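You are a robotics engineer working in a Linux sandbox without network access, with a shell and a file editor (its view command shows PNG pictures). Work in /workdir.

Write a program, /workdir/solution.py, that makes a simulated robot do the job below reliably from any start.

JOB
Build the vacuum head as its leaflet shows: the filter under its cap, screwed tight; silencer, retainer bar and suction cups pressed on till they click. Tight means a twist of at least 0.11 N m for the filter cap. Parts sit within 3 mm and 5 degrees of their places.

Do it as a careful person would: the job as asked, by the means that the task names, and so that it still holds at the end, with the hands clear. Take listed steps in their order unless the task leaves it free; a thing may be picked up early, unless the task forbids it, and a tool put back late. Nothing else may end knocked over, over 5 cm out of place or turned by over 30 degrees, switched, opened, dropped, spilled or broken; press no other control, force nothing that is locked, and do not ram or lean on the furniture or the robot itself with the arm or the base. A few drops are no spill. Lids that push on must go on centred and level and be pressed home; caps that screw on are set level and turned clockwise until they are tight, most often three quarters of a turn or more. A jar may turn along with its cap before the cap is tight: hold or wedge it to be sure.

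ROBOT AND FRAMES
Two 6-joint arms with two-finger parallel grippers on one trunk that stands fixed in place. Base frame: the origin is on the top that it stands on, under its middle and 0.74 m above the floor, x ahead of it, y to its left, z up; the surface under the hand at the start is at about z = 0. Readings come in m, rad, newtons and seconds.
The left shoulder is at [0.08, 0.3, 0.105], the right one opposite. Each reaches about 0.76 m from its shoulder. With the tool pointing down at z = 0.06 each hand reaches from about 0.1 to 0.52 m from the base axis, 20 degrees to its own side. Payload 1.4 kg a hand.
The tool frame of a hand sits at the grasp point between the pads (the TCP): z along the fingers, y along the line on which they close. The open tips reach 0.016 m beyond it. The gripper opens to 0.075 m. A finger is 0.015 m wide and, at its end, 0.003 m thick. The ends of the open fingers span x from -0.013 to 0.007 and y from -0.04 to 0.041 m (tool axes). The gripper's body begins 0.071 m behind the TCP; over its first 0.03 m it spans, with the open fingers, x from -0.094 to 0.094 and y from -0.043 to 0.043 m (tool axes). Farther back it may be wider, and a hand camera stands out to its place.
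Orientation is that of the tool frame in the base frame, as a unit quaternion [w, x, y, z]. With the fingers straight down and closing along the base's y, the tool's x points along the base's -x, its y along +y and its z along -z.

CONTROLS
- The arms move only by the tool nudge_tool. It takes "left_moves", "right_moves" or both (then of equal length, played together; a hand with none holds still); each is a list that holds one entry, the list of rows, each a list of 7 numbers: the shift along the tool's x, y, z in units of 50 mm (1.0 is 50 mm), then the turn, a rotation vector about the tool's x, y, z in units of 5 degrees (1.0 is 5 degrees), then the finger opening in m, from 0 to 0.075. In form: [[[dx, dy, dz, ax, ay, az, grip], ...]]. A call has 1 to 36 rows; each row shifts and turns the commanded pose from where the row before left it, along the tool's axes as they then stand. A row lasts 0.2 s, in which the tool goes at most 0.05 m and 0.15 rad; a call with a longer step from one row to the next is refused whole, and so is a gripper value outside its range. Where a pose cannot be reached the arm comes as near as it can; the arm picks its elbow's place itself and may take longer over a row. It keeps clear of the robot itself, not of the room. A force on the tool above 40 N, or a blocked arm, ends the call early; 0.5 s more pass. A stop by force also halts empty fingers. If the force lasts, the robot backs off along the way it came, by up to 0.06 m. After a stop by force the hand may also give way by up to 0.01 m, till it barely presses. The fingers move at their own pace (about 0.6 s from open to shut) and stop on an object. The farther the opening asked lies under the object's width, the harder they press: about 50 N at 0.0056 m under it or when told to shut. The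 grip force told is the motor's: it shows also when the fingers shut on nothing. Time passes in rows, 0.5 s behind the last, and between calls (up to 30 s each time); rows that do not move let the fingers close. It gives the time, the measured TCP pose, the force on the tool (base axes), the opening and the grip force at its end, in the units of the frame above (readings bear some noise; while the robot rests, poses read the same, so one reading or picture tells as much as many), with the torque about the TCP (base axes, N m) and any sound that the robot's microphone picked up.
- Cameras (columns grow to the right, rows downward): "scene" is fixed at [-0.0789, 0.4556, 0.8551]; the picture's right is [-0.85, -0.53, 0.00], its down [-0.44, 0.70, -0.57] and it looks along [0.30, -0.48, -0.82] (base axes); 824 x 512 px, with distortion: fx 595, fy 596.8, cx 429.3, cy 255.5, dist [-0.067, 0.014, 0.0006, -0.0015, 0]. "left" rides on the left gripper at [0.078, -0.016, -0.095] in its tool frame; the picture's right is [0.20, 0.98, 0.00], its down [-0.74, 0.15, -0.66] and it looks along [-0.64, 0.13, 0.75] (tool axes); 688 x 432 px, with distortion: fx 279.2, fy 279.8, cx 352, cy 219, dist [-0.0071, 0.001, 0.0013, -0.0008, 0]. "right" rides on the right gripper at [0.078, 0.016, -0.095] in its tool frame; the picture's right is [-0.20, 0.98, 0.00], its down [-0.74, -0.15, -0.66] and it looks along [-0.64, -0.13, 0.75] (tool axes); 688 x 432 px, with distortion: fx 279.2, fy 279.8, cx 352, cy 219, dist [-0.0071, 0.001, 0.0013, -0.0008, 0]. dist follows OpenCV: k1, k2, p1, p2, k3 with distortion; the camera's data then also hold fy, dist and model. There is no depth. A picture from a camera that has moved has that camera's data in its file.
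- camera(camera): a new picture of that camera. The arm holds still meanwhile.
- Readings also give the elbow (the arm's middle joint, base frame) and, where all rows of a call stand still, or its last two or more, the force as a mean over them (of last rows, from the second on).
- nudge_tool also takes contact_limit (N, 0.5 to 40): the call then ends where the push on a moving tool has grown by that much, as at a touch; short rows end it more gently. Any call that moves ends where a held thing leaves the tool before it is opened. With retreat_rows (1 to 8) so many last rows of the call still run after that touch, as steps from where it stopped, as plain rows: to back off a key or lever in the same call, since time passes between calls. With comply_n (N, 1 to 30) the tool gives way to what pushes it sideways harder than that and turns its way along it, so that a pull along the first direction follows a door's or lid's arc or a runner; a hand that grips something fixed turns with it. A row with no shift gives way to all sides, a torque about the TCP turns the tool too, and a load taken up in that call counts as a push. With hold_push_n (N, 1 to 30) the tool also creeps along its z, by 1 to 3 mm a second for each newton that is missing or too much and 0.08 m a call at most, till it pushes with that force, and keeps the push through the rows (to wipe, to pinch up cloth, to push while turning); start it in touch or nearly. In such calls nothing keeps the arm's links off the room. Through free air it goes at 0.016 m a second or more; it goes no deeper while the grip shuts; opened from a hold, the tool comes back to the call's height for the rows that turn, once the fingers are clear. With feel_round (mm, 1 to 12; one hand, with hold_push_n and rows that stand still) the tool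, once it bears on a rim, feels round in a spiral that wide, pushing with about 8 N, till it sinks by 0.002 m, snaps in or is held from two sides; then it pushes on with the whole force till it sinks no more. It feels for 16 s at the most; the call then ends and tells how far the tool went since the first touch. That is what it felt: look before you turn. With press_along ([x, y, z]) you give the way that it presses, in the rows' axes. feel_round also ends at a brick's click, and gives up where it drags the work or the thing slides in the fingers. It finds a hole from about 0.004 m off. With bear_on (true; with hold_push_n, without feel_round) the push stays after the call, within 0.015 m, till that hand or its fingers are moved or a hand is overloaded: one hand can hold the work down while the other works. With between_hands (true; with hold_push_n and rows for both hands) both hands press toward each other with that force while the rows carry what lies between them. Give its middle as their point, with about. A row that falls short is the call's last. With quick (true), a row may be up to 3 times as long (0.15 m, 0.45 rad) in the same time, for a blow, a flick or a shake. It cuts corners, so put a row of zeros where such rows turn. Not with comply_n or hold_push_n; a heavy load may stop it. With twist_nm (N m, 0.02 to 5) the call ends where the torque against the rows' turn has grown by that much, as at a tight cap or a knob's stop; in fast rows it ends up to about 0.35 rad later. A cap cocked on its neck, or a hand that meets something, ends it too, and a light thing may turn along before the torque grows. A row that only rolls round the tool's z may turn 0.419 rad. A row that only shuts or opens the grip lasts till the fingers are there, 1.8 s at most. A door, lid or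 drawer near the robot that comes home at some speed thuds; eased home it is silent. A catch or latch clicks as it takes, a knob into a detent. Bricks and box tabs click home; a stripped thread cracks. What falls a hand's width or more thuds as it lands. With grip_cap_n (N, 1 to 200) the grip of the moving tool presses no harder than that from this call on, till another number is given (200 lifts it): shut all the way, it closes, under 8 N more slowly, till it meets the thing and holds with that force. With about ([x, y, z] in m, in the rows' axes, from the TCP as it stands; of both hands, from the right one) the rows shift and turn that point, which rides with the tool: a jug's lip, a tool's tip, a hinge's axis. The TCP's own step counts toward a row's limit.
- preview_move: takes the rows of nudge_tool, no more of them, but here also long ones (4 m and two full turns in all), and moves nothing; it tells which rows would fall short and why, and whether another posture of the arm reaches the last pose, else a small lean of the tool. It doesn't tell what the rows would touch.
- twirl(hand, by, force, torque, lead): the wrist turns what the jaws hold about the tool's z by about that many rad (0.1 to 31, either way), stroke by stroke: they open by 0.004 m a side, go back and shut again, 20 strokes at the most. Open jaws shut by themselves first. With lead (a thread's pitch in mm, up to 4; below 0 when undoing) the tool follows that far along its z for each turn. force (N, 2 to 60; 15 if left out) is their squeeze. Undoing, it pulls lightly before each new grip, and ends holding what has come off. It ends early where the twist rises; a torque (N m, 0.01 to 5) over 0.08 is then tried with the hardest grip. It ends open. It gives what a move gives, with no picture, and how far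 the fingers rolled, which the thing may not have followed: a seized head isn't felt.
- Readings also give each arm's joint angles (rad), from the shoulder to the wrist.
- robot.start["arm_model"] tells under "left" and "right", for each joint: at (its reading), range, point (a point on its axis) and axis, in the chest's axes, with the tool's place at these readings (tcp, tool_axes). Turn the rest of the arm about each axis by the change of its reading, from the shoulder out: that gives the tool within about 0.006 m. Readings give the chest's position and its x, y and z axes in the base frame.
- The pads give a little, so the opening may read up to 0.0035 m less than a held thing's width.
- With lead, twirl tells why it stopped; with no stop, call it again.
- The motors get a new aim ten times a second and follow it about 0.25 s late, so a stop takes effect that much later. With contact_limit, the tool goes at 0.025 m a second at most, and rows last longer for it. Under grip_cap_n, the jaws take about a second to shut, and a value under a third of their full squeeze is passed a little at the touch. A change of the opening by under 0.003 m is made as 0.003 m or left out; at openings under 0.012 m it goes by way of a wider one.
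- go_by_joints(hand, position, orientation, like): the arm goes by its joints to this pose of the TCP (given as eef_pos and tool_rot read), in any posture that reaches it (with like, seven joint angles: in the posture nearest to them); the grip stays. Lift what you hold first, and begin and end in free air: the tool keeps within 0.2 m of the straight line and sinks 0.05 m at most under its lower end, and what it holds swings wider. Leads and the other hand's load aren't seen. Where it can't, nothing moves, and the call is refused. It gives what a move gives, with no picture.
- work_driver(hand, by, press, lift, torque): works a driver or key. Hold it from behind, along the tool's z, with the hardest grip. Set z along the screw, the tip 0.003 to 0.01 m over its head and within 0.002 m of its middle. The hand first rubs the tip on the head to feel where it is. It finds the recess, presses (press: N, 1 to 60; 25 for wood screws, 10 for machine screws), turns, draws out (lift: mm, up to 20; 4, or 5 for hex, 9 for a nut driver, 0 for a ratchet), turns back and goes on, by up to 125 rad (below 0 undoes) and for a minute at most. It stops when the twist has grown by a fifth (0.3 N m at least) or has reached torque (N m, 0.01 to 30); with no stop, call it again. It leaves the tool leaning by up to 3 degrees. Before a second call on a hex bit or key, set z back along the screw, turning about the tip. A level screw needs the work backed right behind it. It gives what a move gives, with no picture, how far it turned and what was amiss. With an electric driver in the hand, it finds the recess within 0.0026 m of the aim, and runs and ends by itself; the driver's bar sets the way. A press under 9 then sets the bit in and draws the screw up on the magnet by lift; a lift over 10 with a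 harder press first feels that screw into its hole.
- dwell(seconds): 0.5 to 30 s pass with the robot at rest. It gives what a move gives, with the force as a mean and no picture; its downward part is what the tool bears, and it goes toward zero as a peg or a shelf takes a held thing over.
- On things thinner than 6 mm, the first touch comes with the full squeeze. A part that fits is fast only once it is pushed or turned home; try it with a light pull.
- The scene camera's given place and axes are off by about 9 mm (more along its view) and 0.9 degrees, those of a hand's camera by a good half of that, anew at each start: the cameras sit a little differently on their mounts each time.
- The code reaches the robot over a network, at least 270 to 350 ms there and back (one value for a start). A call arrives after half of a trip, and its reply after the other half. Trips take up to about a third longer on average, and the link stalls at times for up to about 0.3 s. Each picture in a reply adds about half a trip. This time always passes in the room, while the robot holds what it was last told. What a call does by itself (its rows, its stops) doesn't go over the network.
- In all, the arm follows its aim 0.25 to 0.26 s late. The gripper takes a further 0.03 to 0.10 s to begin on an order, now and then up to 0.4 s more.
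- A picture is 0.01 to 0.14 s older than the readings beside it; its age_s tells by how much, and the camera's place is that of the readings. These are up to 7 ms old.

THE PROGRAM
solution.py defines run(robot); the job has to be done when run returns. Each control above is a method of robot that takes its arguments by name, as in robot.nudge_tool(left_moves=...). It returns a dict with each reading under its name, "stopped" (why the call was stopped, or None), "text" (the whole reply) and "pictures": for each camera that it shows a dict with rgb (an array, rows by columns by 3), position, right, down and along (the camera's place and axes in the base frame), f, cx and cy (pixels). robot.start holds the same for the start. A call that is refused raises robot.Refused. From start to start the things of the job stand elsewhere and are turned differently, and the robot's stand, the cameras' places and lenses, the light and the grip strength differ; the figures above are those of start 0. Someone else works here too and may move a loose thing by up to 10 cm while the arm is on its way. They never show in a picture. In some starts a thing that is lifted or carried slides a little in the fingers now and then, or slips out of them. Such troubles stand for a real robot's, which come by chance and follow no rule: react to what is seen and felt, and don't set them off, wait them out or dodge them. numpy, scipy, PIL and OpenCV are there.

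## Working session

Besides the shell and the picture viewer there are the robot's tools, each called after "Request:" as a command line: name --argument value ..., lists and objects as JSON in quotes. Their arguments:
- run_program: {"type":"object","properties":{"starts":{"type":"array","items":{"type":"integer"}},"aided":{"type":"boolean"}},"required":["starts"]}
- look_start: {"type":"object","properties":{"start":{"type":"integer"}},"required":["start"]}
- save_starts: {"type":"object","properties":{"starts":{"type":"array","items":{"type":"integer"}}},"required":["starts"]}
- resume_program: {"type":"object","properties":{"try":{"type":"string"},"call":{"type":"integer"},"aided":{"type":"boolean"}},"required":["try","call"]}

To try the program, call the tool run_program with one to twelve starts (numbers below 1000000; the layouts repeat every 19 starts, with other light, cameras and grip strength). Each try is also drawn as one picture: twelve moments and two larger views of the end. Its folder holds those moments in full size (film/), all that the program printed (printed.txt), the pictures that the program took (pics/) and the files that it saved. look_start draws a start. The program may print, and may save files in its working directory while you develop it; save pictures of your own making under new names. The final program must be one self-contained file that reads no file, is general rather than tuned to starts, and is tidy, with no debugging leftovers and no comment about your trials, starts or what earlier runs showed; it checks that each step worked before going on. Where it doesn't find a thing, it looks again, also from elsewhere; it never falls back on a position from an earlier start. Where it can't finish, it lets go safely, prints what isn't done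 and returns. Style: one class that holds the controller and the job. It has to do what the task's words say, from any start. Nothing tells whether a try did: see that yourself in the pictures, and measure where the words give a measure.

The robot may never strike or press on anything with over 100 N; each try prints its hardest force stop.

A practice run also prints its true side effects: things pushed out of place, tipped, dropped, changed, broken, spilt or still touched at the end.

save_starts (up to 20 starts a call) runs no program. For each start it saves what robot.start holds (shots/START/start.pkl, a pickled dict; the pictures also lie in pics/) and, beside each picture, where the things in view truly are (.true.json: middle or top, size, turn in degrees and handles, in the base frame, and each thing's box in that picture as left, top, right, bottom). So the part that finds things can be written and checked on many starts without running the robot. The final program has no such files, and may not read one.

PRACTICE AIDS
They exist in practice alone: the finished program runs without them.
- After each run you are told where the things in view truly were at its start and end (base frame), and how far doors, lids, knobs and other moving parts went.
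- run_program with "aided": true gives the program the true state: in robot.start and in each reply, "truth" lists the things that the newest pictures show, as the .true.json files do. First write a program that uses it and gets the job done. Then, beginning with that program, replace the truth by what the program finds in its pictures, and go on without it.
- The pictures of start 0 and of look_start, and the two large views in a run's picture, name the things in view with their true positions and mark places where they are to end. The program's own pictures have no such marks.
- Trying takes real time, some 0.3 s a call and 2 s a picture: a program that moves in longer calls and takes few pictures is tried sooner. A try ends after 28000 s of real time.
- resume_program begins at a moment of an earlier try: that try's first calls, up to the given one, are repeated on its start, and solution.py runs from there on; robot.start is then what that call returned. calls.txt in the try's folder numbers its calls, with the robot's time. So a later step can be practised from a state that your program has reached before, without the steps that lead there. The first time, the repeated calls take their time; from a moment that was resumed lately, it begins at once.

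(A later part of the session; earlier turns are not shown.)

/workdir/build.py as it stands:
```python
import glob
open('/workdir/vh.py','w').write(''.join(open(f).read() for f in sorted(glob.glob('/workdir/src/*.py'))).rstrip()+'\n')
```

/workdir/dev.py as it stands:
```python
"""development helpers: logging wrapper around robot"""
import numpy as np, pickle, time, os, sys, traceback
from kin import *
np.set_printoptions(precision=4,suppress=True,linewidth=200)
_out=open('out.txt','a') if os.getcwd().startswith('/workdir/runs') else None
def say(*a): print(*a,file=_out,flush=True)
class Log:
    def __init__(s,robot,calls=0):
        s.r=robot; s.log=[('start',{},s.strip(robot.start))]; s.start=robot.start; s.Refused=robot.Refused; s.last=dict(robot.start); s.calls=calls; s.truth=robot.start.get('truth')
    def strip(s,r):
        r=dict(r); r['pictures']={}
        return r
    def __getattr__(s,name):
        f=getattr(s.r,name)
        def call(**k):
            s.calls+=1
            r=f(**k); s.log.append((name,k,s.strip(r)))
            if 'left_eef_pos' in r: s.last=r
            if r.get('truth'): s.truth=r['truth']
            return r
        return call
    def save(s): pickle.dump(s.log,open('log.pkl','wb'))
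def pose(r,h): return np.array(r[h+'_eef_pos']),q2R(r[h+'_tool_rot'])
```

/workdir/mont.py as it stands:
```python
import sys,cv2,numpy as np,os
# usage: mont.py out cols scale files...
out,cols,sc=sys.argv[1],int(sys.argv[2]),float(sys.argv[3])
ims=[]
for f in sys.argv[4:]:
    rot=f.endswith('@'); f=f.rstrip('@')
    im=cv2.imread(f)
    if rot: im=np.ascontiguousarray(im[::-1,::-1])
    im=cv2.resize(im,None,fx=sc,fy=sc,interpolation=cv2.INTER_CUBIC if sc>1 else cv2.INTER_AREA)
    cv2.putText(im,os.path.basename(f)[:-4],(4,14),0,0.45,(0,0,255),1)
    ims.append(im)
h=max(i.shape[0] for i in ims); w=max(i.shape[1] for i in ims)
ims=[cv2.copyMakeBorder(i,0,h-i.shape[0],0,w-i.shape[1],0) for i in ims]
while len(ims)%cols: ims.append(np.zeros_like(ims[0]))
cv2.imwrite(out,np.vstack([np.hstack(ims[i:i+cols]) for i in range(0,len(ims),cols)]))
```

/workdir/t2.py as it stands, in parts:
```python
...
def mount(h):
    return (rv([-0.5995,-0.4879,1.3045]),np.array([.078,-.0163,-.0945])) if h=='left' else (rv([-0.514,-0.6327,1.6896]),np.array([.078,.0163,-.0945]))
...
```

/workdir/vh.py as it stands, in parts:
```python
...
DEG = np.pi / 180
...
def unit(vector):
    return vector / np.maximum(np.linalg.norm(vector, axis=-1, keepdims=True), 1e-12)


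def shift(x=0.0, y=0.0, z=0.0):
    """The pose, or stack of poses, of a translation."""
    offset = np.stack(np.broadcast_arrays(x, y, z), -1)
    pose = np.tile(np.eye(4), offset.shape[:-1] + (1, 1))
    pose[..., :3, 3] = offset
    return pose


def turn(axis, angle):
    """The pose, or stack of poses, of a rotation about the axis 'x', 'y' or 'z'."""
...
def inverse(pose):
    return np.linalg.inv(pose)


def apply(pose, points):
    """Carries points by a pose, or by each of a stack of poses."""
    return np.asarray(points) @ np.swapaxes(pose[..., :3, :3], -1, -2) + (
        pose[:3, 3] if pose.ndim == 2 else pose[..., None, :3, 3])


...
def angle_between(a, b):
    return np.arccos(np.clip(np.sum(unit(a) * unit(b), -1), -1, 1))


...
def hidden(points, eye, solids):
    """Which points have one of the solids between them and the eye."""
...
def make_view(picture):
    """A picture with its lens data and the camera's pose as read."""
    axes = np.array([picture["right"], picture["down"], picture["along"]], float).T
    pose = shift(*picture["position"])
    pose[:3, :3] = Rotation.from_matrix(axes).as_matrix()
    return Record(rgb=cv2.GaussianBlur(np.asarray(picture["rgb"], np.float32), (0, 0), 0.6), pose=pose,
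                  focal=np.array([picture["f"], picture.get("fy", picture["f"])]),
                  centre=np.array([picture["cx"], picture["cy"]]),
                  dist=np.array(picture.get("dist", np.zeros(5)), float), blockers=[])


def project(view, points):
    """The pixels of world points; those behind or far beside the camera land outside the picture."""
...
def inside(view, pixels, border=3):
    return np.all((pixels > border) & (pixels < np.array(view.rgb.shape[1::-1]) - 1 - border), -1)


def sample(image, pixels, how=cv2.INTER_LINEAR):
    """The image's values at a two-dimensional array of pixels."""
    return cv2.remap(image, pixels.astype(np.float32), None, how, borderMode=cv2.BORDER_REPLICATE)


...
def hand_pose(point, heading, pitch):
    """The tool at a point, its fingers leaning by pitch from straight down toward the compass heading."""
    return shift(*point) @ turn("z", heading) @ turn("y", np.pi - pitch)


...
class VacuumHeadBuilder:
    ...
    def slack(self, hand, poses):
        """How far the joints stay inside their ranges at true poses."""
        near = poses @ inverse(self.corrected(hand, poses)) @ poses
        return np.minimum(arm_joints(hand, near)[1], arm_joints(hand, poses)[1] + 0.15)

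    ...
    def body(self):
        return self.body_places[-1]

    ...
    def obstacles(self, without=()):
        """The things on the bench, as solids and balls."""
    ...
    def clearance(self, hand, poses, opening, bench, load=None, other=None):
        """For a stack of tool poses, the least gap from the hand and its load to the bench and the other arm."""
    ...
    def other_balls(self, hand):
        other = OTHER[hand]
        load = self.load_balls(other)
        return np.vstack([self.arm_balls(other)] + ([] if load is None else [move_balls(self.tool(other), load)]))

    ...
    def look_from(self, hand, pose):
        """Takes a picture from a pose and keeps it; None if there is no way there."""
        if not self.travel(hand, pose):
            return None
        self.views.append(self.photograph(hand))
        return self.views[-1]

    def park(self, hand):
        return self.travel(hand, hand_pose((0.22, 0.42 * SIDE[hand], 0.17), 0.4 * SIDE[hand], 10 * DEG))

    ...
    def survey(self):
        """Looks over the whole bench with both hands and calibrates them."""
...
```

```bash
cd /workdir; cat runs/007_start*/out.txt; python3 mont.py tmp/m.png 6 0.42 $(ls runs/007_start0/pics/*.png | grep -v 000_ | sed 's/$/@/')
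```

```text
ok True views 38 sight [14, 12] t 161.5 165.37123894691467 19.30998819
[ 0.305   0.0103  0.      0.      0.     -0.0835]
{'left': array([ 0.0186, -0.0001,  0.0074,  0.0596,  0.0105,  0.0251,  0.    ,  0.0006,  0.0008,  0.0061,  0.0317,  0.    ,  0.0026,  0.0004, -0.0012,  0.0089, -0.0132,  0.0021,  0.    , -0.0004, -0.0001,
       -0.0001, -0.0029,  0.0017]), 'right': array([ 0.0206, -0.0096,  0.0121, -0.0188,  0.0141,  0.0155,  0.    ,  0.0011,  0.0008,  0.0072,  0.0161,  0.    , -0.0026, -0.0004, -0.0001, -0.0045, -0.0158,  0.0023, -0.0004,  0.0001, -0.0002,
        0.002 , -0.0009,  0.0003])}
ok True views 35 sight [10, 15] t 153.2 155.89491200447083 18.748307222
[ 0.2333 -0.0919  0.      0.      0.      0.0016]
{'left': array([-0.0021,  0.0024, -0.0135, -0.0188,  0.0023,  0.029 ,  0.    ,  0.0004,  0.0027,  0.0055,  0.0175,  0.    , -0.0011,  0.0009,  0.0017,  0.0054, -0.0112, -0.0002,  0.0003, -0.0002,  0.0002,
       -0.0007, -0.0024,  0.0013]), 'right': array([-0.0142,  0.0043, -0.0026, -0.0052, -0.0493, -0.0686,  0.    ,  0.0004,  0.0001,  0.0087,  0.0261,  0.    ,  0.0011, -0.0009, -0.0013, -0.0046, -0.0126, -0.0016, -0.0002,  0.0001, -0.0003,
        0.0024, -0.0001, -0.0021])}
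```

```bash
cd /workdir; python3 - <<'EOF'
p='/workdir/src/b_vision.py'; s=open(p).read()
s=s.replace('cv2.GaussianBlur(np.asarray(picture["rgb"], np.float32), (0, 0), 0.6)','cv2.GaussianBlur(np.asarray(picture["rgb"], np.uint8), (0, 0), 0.6)')
s=s.replace('''    return cv2.remap(image, pixels.astype(np.float32), None, how, borderMode=cv2.BORDER_REPLICATE)''','''    values = cv2.remap(image, pixels.astype(np.float32), None, how, borderMode=cv2.BORDER_REPLICATE)
    return values.astype(np.float32)''')
open(p,'w').write(s)
EOF
cat > harness.py <<'EOF'
"""dev subclass with dump / load and truth access"""
import sys; sys.path.insert(0,'/workdir')
from dev import *
from vh import *
import vh
class Dev(VacuumHeadBuilder):
    def photograph(s,hand):
        v=super().photograph(hand); v.truth=getattr(s.robot,'truth',None); v.call=s.robot.calls
        s.shots=getattr(s,'shots',[]); s.shots.append(v)
        return v
    def dump(s,name):
        d={k:v for k,v in vars(s).items() if k!='robot'}; d['calls']=s.robot.calls
        d['reading']={k:v for k,v in s.reading.items() if k!='pictures'}
        pickle.dump(d,open(name+'.pkl','wb'))
    @classmethod
    def load(cls,robot,path):
        d=pickle.load(open('/workdir/runs/'+path+'.pkl','rb'))
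        if robot is None: robot=Record(start=d['reading'],calls=0)
        b=cls(robot); robot.calls=d.pop('calls'); vars(b).update(d)
        for v in b.views: v.rgb=v.rgb if v.rgb.dtype==np.uint8 else np.rint(v.rgb).astype(np.uint8)
        if hasattr(robot,'r'): b.shots=[]
        return b
    def things(s):
        out={}
        for v in s.views:
            for t in v.truth or []: out[(t['name'],tuple(np.round(t['centre'],3)))]=t
        return list(out.values())
    def frame(s,things=None):
        """true world -> my world"""
        t=[t for t in things or s.things() if t['name']=='vacuum head body'][0]
        return s.body@inverse(shift(*t['centre'][:2])@turn('z',t['yaw']*DEG))
def crop(v,point,half=0.04,size=300):
    c=project(v,np.array(point)); r=int(half*v.focal[0]/np.linalg.norm(v.pose[:3,3]-point))
    im=cv2.getRectSubPix(v.rgb,(2*r,2*r),(float(c[0]),float(c[1])))
    return cv2.resize(im,(size,size),interpolation=cv2.INTER_CUBIC)[::-1,::-1].copy()
def sheet(ims,cols,path,gain=1.0):
    ims=list(ims); ims+=[np.zeros_like(ims[0])]*(-len(ims)%cols)
    im=np.vstack([np.hstack(ims[i:i+cols]) for i in range(0,len(ims),cols)])
    cv2.imwrite(path,np.clip(im[...,::-1]*gain,0,255).astype(np.uint8))
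EOF
python3 build.py; cat > t9.py <<'EOF'
from harness import *
b=Dev.load(None,'007_start0/survey'); F=b.frame(); ims=[]
for t in b.things():
    if t['name'] not in ('cup stem','air filter','suction cup','filter cap','silencer'): continue
    p=apply(F,t['centre']); print(t['name'],t['centre'],p, {k:v for k,v in t.items() if k not in('name','centre','box')})
    vs=[v for v in b.views if inside(v,project(v,p),25) and not hidden(p[None],v.pose[:3,3],v.blockers)[0]]
    vs.sort(key=lambda v:np.linalg.norm(v.pose[:3,3]-p)); ims+=[crop(v,p,0.04,200) for v in (vs*4)[:4]]
sheet(ims,8,'tmp/m.png',1.4)
EOF
python3 t9.py
```

```text
cup stem [0.156, 0.168, 0.027] [0.1437 0.1669 0.027 ] {'size': [0.017, 0.017, 0.053], 'yaw': -162.0, 'tilt': 0, 'foot_top_z': [0.0, 0.053]}
cup stem [0.264, 0.373, 0.027] [0.2473 0.3741 0.027 ] {'size': [0.017, 0.017, 0.053], 'yaw': -146.0, 'tilt': 0, 'foot_top_z': [0.0, 0.053]}
cup stem [0.33, 0.185, 0.027] [0.3173 0.1876 0.027 ] {'size': [0.017, 0.017, 0.053], 'yaw': 172.0, 'tilt': 0, 'foot_top_z': [0.0, 0.053]}
cup stem [0.209, 0.141, 0.027] [0.1972 0.141  0.027 ] {'size': [0.017, 0.017, 0.053], 'yaw': 53.0, 'tilt': 0, 'foot_top_z': [0.0, 0.053]}
air filter [0.166, -0.107, 0.017] [ 0.1595 -0.1078  0.017 ] {'size': [0.018, 0.018, 0.034], 'yaw': 59.0, 'tilt': 0, 'foot_top_z': [0.0, 0.034]}
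suction cup [0.246, -0.334, 0.012] [ 0.2443 -0.3331  0.012 ] {'size': [0.021, 0.021, 0.024], 'yaw': 97.0, 'tilt': 0, 'foot_top_z': [0.0, 0.024]}
suction cup [0.293, -0.102, 0.012] [ 0.2864 -0.1001  0.012 ] {'size': [0.021, 0.021, 0.024], 'yaw': -73.0, 'tilt': 0, 'foot_top_z': [0.0, 0.024]}
suction cup [0.221, -0.22, 0.02] [ 0.2169 -0.2196  0.02  ] {'size': [0.021, 0.021, 0.024], 'yaw': -141.0, 'tilt': 0, 'foot_top_z': [0.008, 0.032]}
suction cup [0.274, -0.203, 0.02] [ 0.2695 -0.2015  0.02  ] {'size': [0.021, 0.021, 0.024], 'yaw': 91.0, 'tilt': 0, 'foot_top_z': [0.008, 0.032]}
filter cap [0.321, -0.252, 0.022] [ 0.3176 -0.2495  0.022 ] {'size': [0.034, 0.034, 0.041], 'yaw': -3.0, 'tilt': 73, 'foot_top_z': [0.0, 0.045]}
silencer [0.354, -0.19, 0.01] [ 0.3492 -0.1868  0.01  ] {'size': [0.02, 0.02, 0.045], 'yaw': -161.0, 'tilt': 90, 'foot_top_z': [-0.002, 0.022]}
```

View /workdir/tmp/m.png

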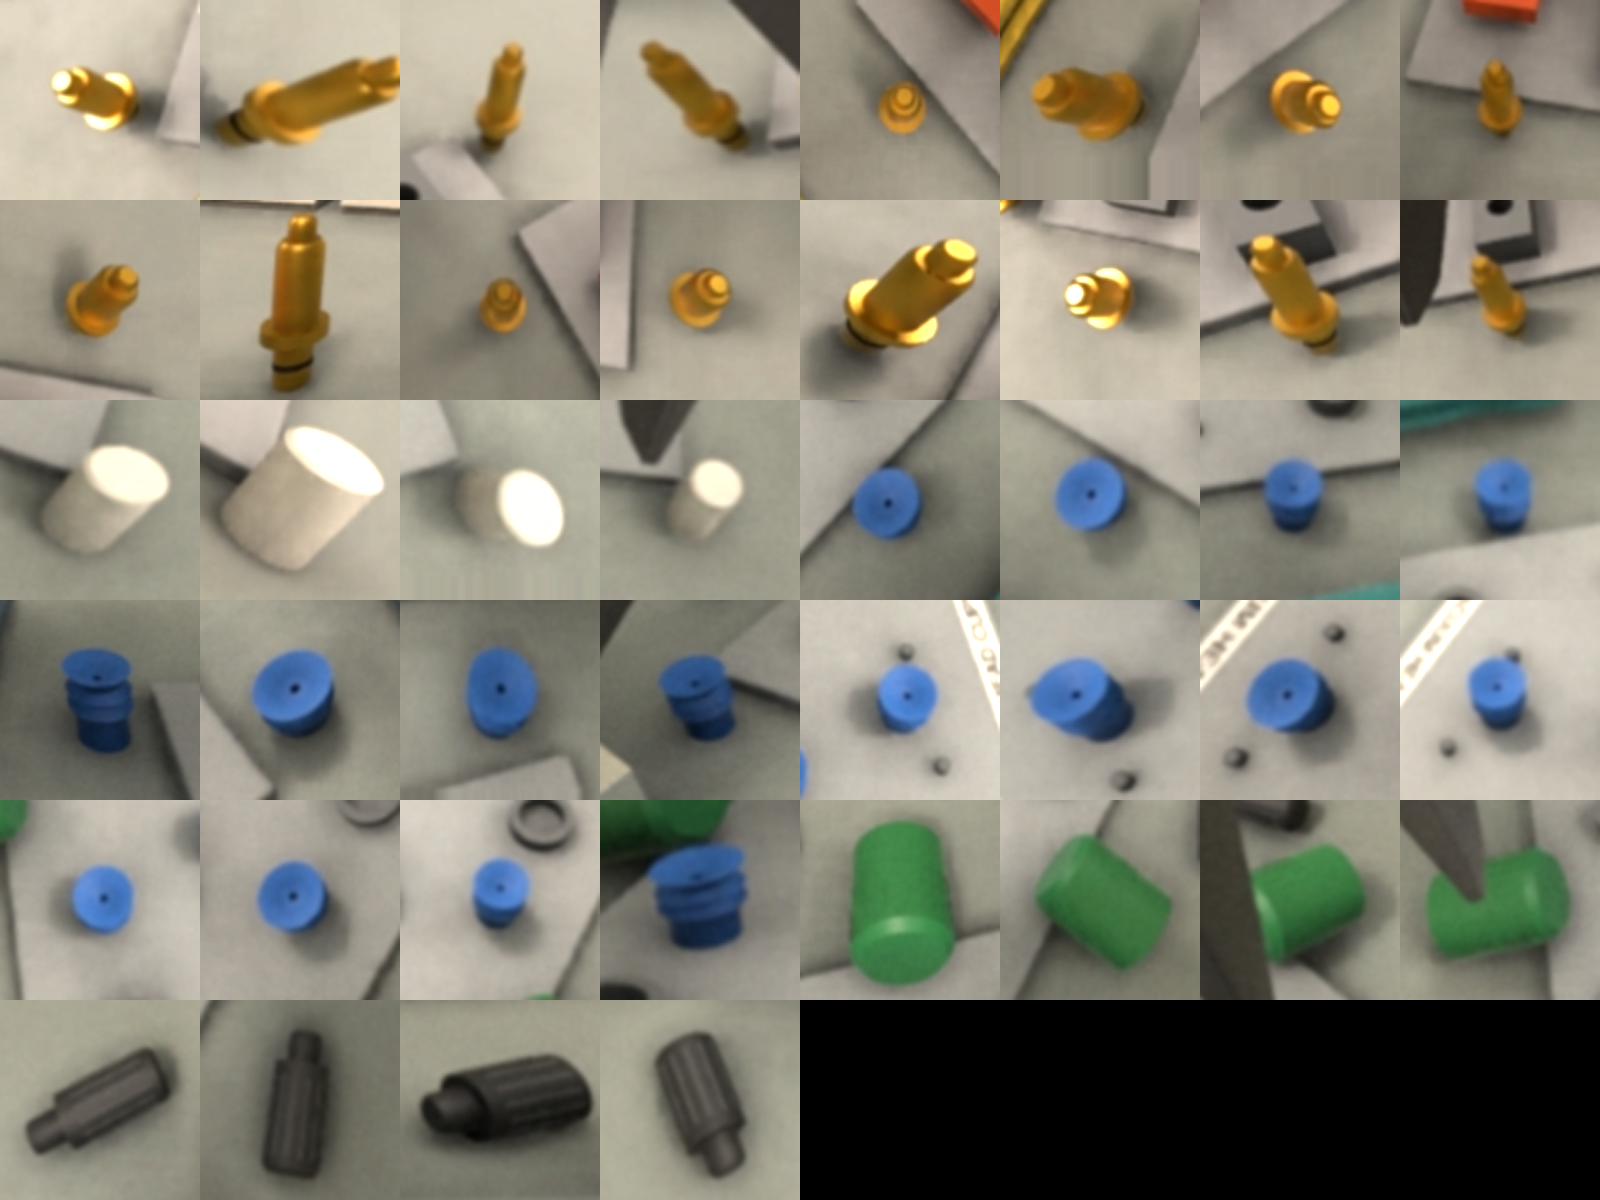

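```bash
cd /workdir
cat > solution.py <<'EOF'
import sys; sys.path.insert(0,'/workdir')
from harness import *
def run(robot):
    robot=Log(robot); b=Dev.load(robot,'007_start0/survey'); F=b.frame(); T=b.things()
    try:
        b.parts=[Record(hand=None,mounted=False,pose=shift(*apply(F,t['centre'])),kind=Record(balls=np.array([[0,0,0,0.03]]))) for t in T if t['name'] in ('cup stem','air filter','suction cup','filter cap','silencer')]
        b.cloth=[np.array([[0,0,1,-0.03]])]
        targets=[('left',[0.33,0.185,0.027]),('left',[0.275,0.26,0.02]),('left',[0.212,0.26,0.02]),('right',[0.166,-0.107,0.017]),('right',[0.293,-0.102,0.012]),('right',[0.321,-0.252,0.022]),('right',[0.354,-0.19,0.01]),('right',[0.24,-0.22,0.01])]
        for hand,p in targets:
            p=apply(F,p); bench=b.obstacles(); other=b.other_balls(hand); C=[]
            for h,pi,x,d in product(range(-180,180,20),(0,15,30,45,55),(0.045,0.06),(0,0.015,0.03,0.045,0.06,0.08)):
                C.append(hand_pose(p,h*DEG,pi*DEG)@shift(-x,0,-d))
            C=np.array(C); C=C[b.slack(hand,C)>0.04]; C=C[b.clearance(hand,C,0.075,bench,other=other)>0.012]
            eye=(C@b.mount[hand])[:,:3,3]; dist=np.linalg.norm(eye-p,axis=1); dirs=unit(eye-p); chosen=[]
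            for k in range(4):
                sc=-dist*8+(np.min([np.minimum(angle_between(dirs,dirs[j]),0.9) for j in chosen],0) if chosen else -dirs[:,2])
                chosen.append(int(sc.argmax()))
            for j in chosen:
                v=b.look_from(hand,C[j]); say(hand,p,dist[j],dirs[j],v is not None)
                if v: v.target=p
            if hand=='left' and p[0]<0.22: b.park('left')
    except Exception: say(traceback.format_exc())
    b.dump('close'); robot.save()
EOF
```

```text
(no output)
```

Request:
resume_program --try "007_start0" --call 82 --aided true

```text
start 0: the program ran to its end; ended at 346 s after 65 calls; force stops 0; side effects: none; picture: runs/008_start0/film.png
truly, at the start (base frame, m): vacuum head body middle [0.314, 0.008, 0.039], turned -6.0 degrees; cup stem middle [0.156, 0.168, 0.027], turned -162.0 degrees; cup stem middle [0.264, 0.373, 0.027], turned -146.0 degrees; cup stem middle [0.209, 0.141, 0.027], turned 53.0 degrees; air filter middle [0.166, -0.107, 0.017], turned 59.0 degrees; retainer bar middle [0.275, 0.26, 0.02], turned -90.0 degrees; suction cup middle [0.246, -0.334, 0.012], turned 97.0 degrees; suction cup middle [0.293, -0.102, 0.012], turned -73.0 degrees; suction cup middle [0.221, -0.22, 0.02], turned -141.0 degrees; suction cup middle [0.274, -0.203, 0.02], turned 91.0 degrees; filter cap middle [0.321, -0.252, 0.022], turned -3.0 degrees; silencer middle [0.354, -0.19, 0.01], turned -161.0 degrees; stem board middle [0.24, 0.26, 0.013], turned -90.0 degrees; box leaflet middle [0.571, -0.412, 0.133], turned -90.0 degrees; cup board middle [0.24, -0.22, 0.01], turned -90.0 degrees; backup pack leaflet middle [0.571, 0.452, 0.133], turned -90.0 degrees
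truly, at the end (base frame, m): vacuum head body middle [0.314, 0.008, 0.039], turned -6.0 degrees; cup stem middle [0.264, 0.373, 0.027], turned -146.0 degrees; cup stem middle [0.33, 0.185, 0.027], turned 172.0 degrees; air filter middle [0.166, -0.107, 0.017], turned 59.0 degrees; retainer bar middle [0.275, 0.26, 0.02], turned -90.0 degrees; suction cup middle [0.246, -0.334, 0.012], turned 97.0 degrees; suction cup middle [0.293, -0.102, 0.012], turned -73.0 degrees; suction cup middle [0.221, -0.22, 0.02], turned -141.0 degrees; suction cup middle [0.237, -0.295, 0.02], turned 111.0 degrees; filter cap middle [0.321, -0.252, 0.022], turned -3.0 degrees; silencer middle [0.354, -0.19, 0.01], turned -161.0 degrees; cup board middle [0.24, -0.22, 0.01], turned -90.0 degrees; yellow t-shirt middle [0.265, 0.519, 0.011], its own corners (two of the hem, then the upper outer ends) [[0.385, 0.543, 0.013], [0.383, 0.478, 0.009], [0.297, 0.449, 0.009], [0.298, 0.592, 0.011]], the middle of its top edge [0.39, 0.522, 0.008], 27% lying open; stem board middle [0.24, 0.26, 0.013], turned -90.0 degrees; teal t-shirt middle [0.315, -0.481, 0.011], its own corners (two of the hem, then the upper outer ends) [[0.435, -0.457, 0.013], [0.433, -0.522, 0.009], [0.347, -0.551, 0.009], [0.348, -0.408, 0.011]], the middle of its top edge [0.44, -0.478, 0.008], 28% lying open; backup pack leaflet middle [0.571, 0.452, 0.133], turned -90.0 degrees
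```

```bash
cd /workdir; ls runs; cat runs/008*/out.txt
```

```text
002_start1
003_start0
004_start0
004_start8
005_start0
006_start0
007_start0
007_start12
008_start0
left [0.3173 0.1876 0.027 ] 0.08845000957958521 [-0.0469  0.8794  0.4737] True
left [0.3173 0.1876 0.027 ] 0.08845000957958521 [-0.7847  0.0739  0.6155] True
left [0.3173 0.1876 0.027 ] 0.08845000957958524 [-0.209  -0.7599  0.6155] True
left [0.3173 0.1876 0.027 ] 0.08845000957958522 [-0.6012  0.6435  0.4737] True
left [0.2607 0.2614 0.02  ] 0.1031221191589778 [-0.5753  0.6552  0.4897] True
left [0.2607 0.2614 0.02  ] 0.08845000957958521 [-0.6486 -0.4478  0.6155] True
left [0.2607 0.2614 0.02  ] 0.08845000957958522 [ 0.0635 -0.7856  0.6155] True
left [0.2607 0.2614 0.02  ] 0.10312211915897783 [0.1362 0.5772 0.8052] True
left [0.1977 0.2601 0.02  ] 0.08845000957958521 [-0.0635  0.7856  0.6155] True
left [0.1977 0.2601 0.02  ] 0.1031221191589778 [-0.2307 -0.7409  0.6308] True
left [0.1977 0.2601 0.02  ] 0.11787679468431489 [-0.3492  0.0981  0.9319] True
left [0.1977 0.2601 0.02  ] 0.10312211915897783 [-0.4753 -0.3546  0.8052] True
right [ 0.1595 -0.1078  0.017 ] 0.11050192747603768 [-0.8791 -0.1842  0.4395] True
right [ 0.1595 -0.1078  0.017 ] 0.09584100719085273 [ 0.2781 -0.7758  0.5664] True
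right [ 0.1595 -0.1078  0.017 ] 0.11050192747603768 [-0.393   0.4963  0.7741] True
right [ 0.1595 -0.1078  0.017 ] 0.09584100719085274 [-0.5328 -0.6287  0.5664] True
right [ 0.2864 -0.1001  0.012 ] 0.12524317663043322 [-0.7909  0.4076  0.4565] True
right [ 0.2864 -0.1001  0.012 ] 0.12524317663043322 [-0.248  -0.7584  0.6028] True
right [ 0.2864 -0.1001  0.012 ] 0.1400393894911153 [0.0349 0.3818 0.9236] True
right [ 0.2864 -0.1001  0.012 ] 0.12809379321390624 [ 0.3323 -0.7956  0.5066] True
right [ 0.3176 -0.2495  0.022 ] 0.11050192747603765 [-0.3341  0.8338  0.4395] True
right [ 0.3176 -0.2495  0.022 ] 0.09584100719085278 [-0.5328 -0.6287  0.5664] True
right [ 0.3176 -0.2495  0.022 ] 0.11050192747603767 [-0.7993  0.1275  0.5872] True
right [ 0.3176 -0.2495  0.022 ] 0.12524317663043322 [0.1773 0.3573 0.917 ] True
right [ 0.3492 -0.1868  0.01  ] 0.12524317663043322 [-0.7909  0.4076  0.4565] True
right [ 0.3492 -0.1868  0.01  ] 0.11050192747603768 [-0.5101 -0.6285  0.5872] True
right [ 0.3492 -0.1868  0.01  ] 0.14003938949111533 [-0.0045  0.6048  0.7963] True
right [ 0.3492 -0.1868  0.01  ] 0.11050192747603768 [ 0.0132 -0.8093  0.5872] True
right [ 0.2359 -0.2192  0.01  ] 0.1252431766304332 [-0.8826  0.1125  0.4565] True
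right [ 0.2359 -0.2192  0.01  ] 0.12524317663043322 [ 0.0263 -0.7975  0.6028] True
right [ 0.2359 -0.2192  0.01  ] 0.12524317663043325 [-0.2975  0.7404  0.6028] True
right [ 0.2359 -0.2192  0.01  ] 0.15487481372258918 [0.1082 0.0896 0.9901] True
```

```bash
cd /workdir; cat > t9.py <<'EOF'
from harness import *
b=Dev.load(None,'008_start0/close'); vs=[v for v in b.views if hasattr(v,'target')]
ims=[crop(v,v.target,0.038,380) for i,v in enumerate(vs) if i//4 in (0,3,4,5,6)]
sheet(ims[:12],4,'tmp/m.png',1.4); sheet(ims[12:],4,'tmp/m2.png',1.6)
sheet([v.rgb[::-1,::-1] for i,v in enumerate(vs) if i in (4,5,8,10,28,31)],2,'tmp/m3.png',1.4)
EOF
python3 t9.py
```

```text
(no output)
```

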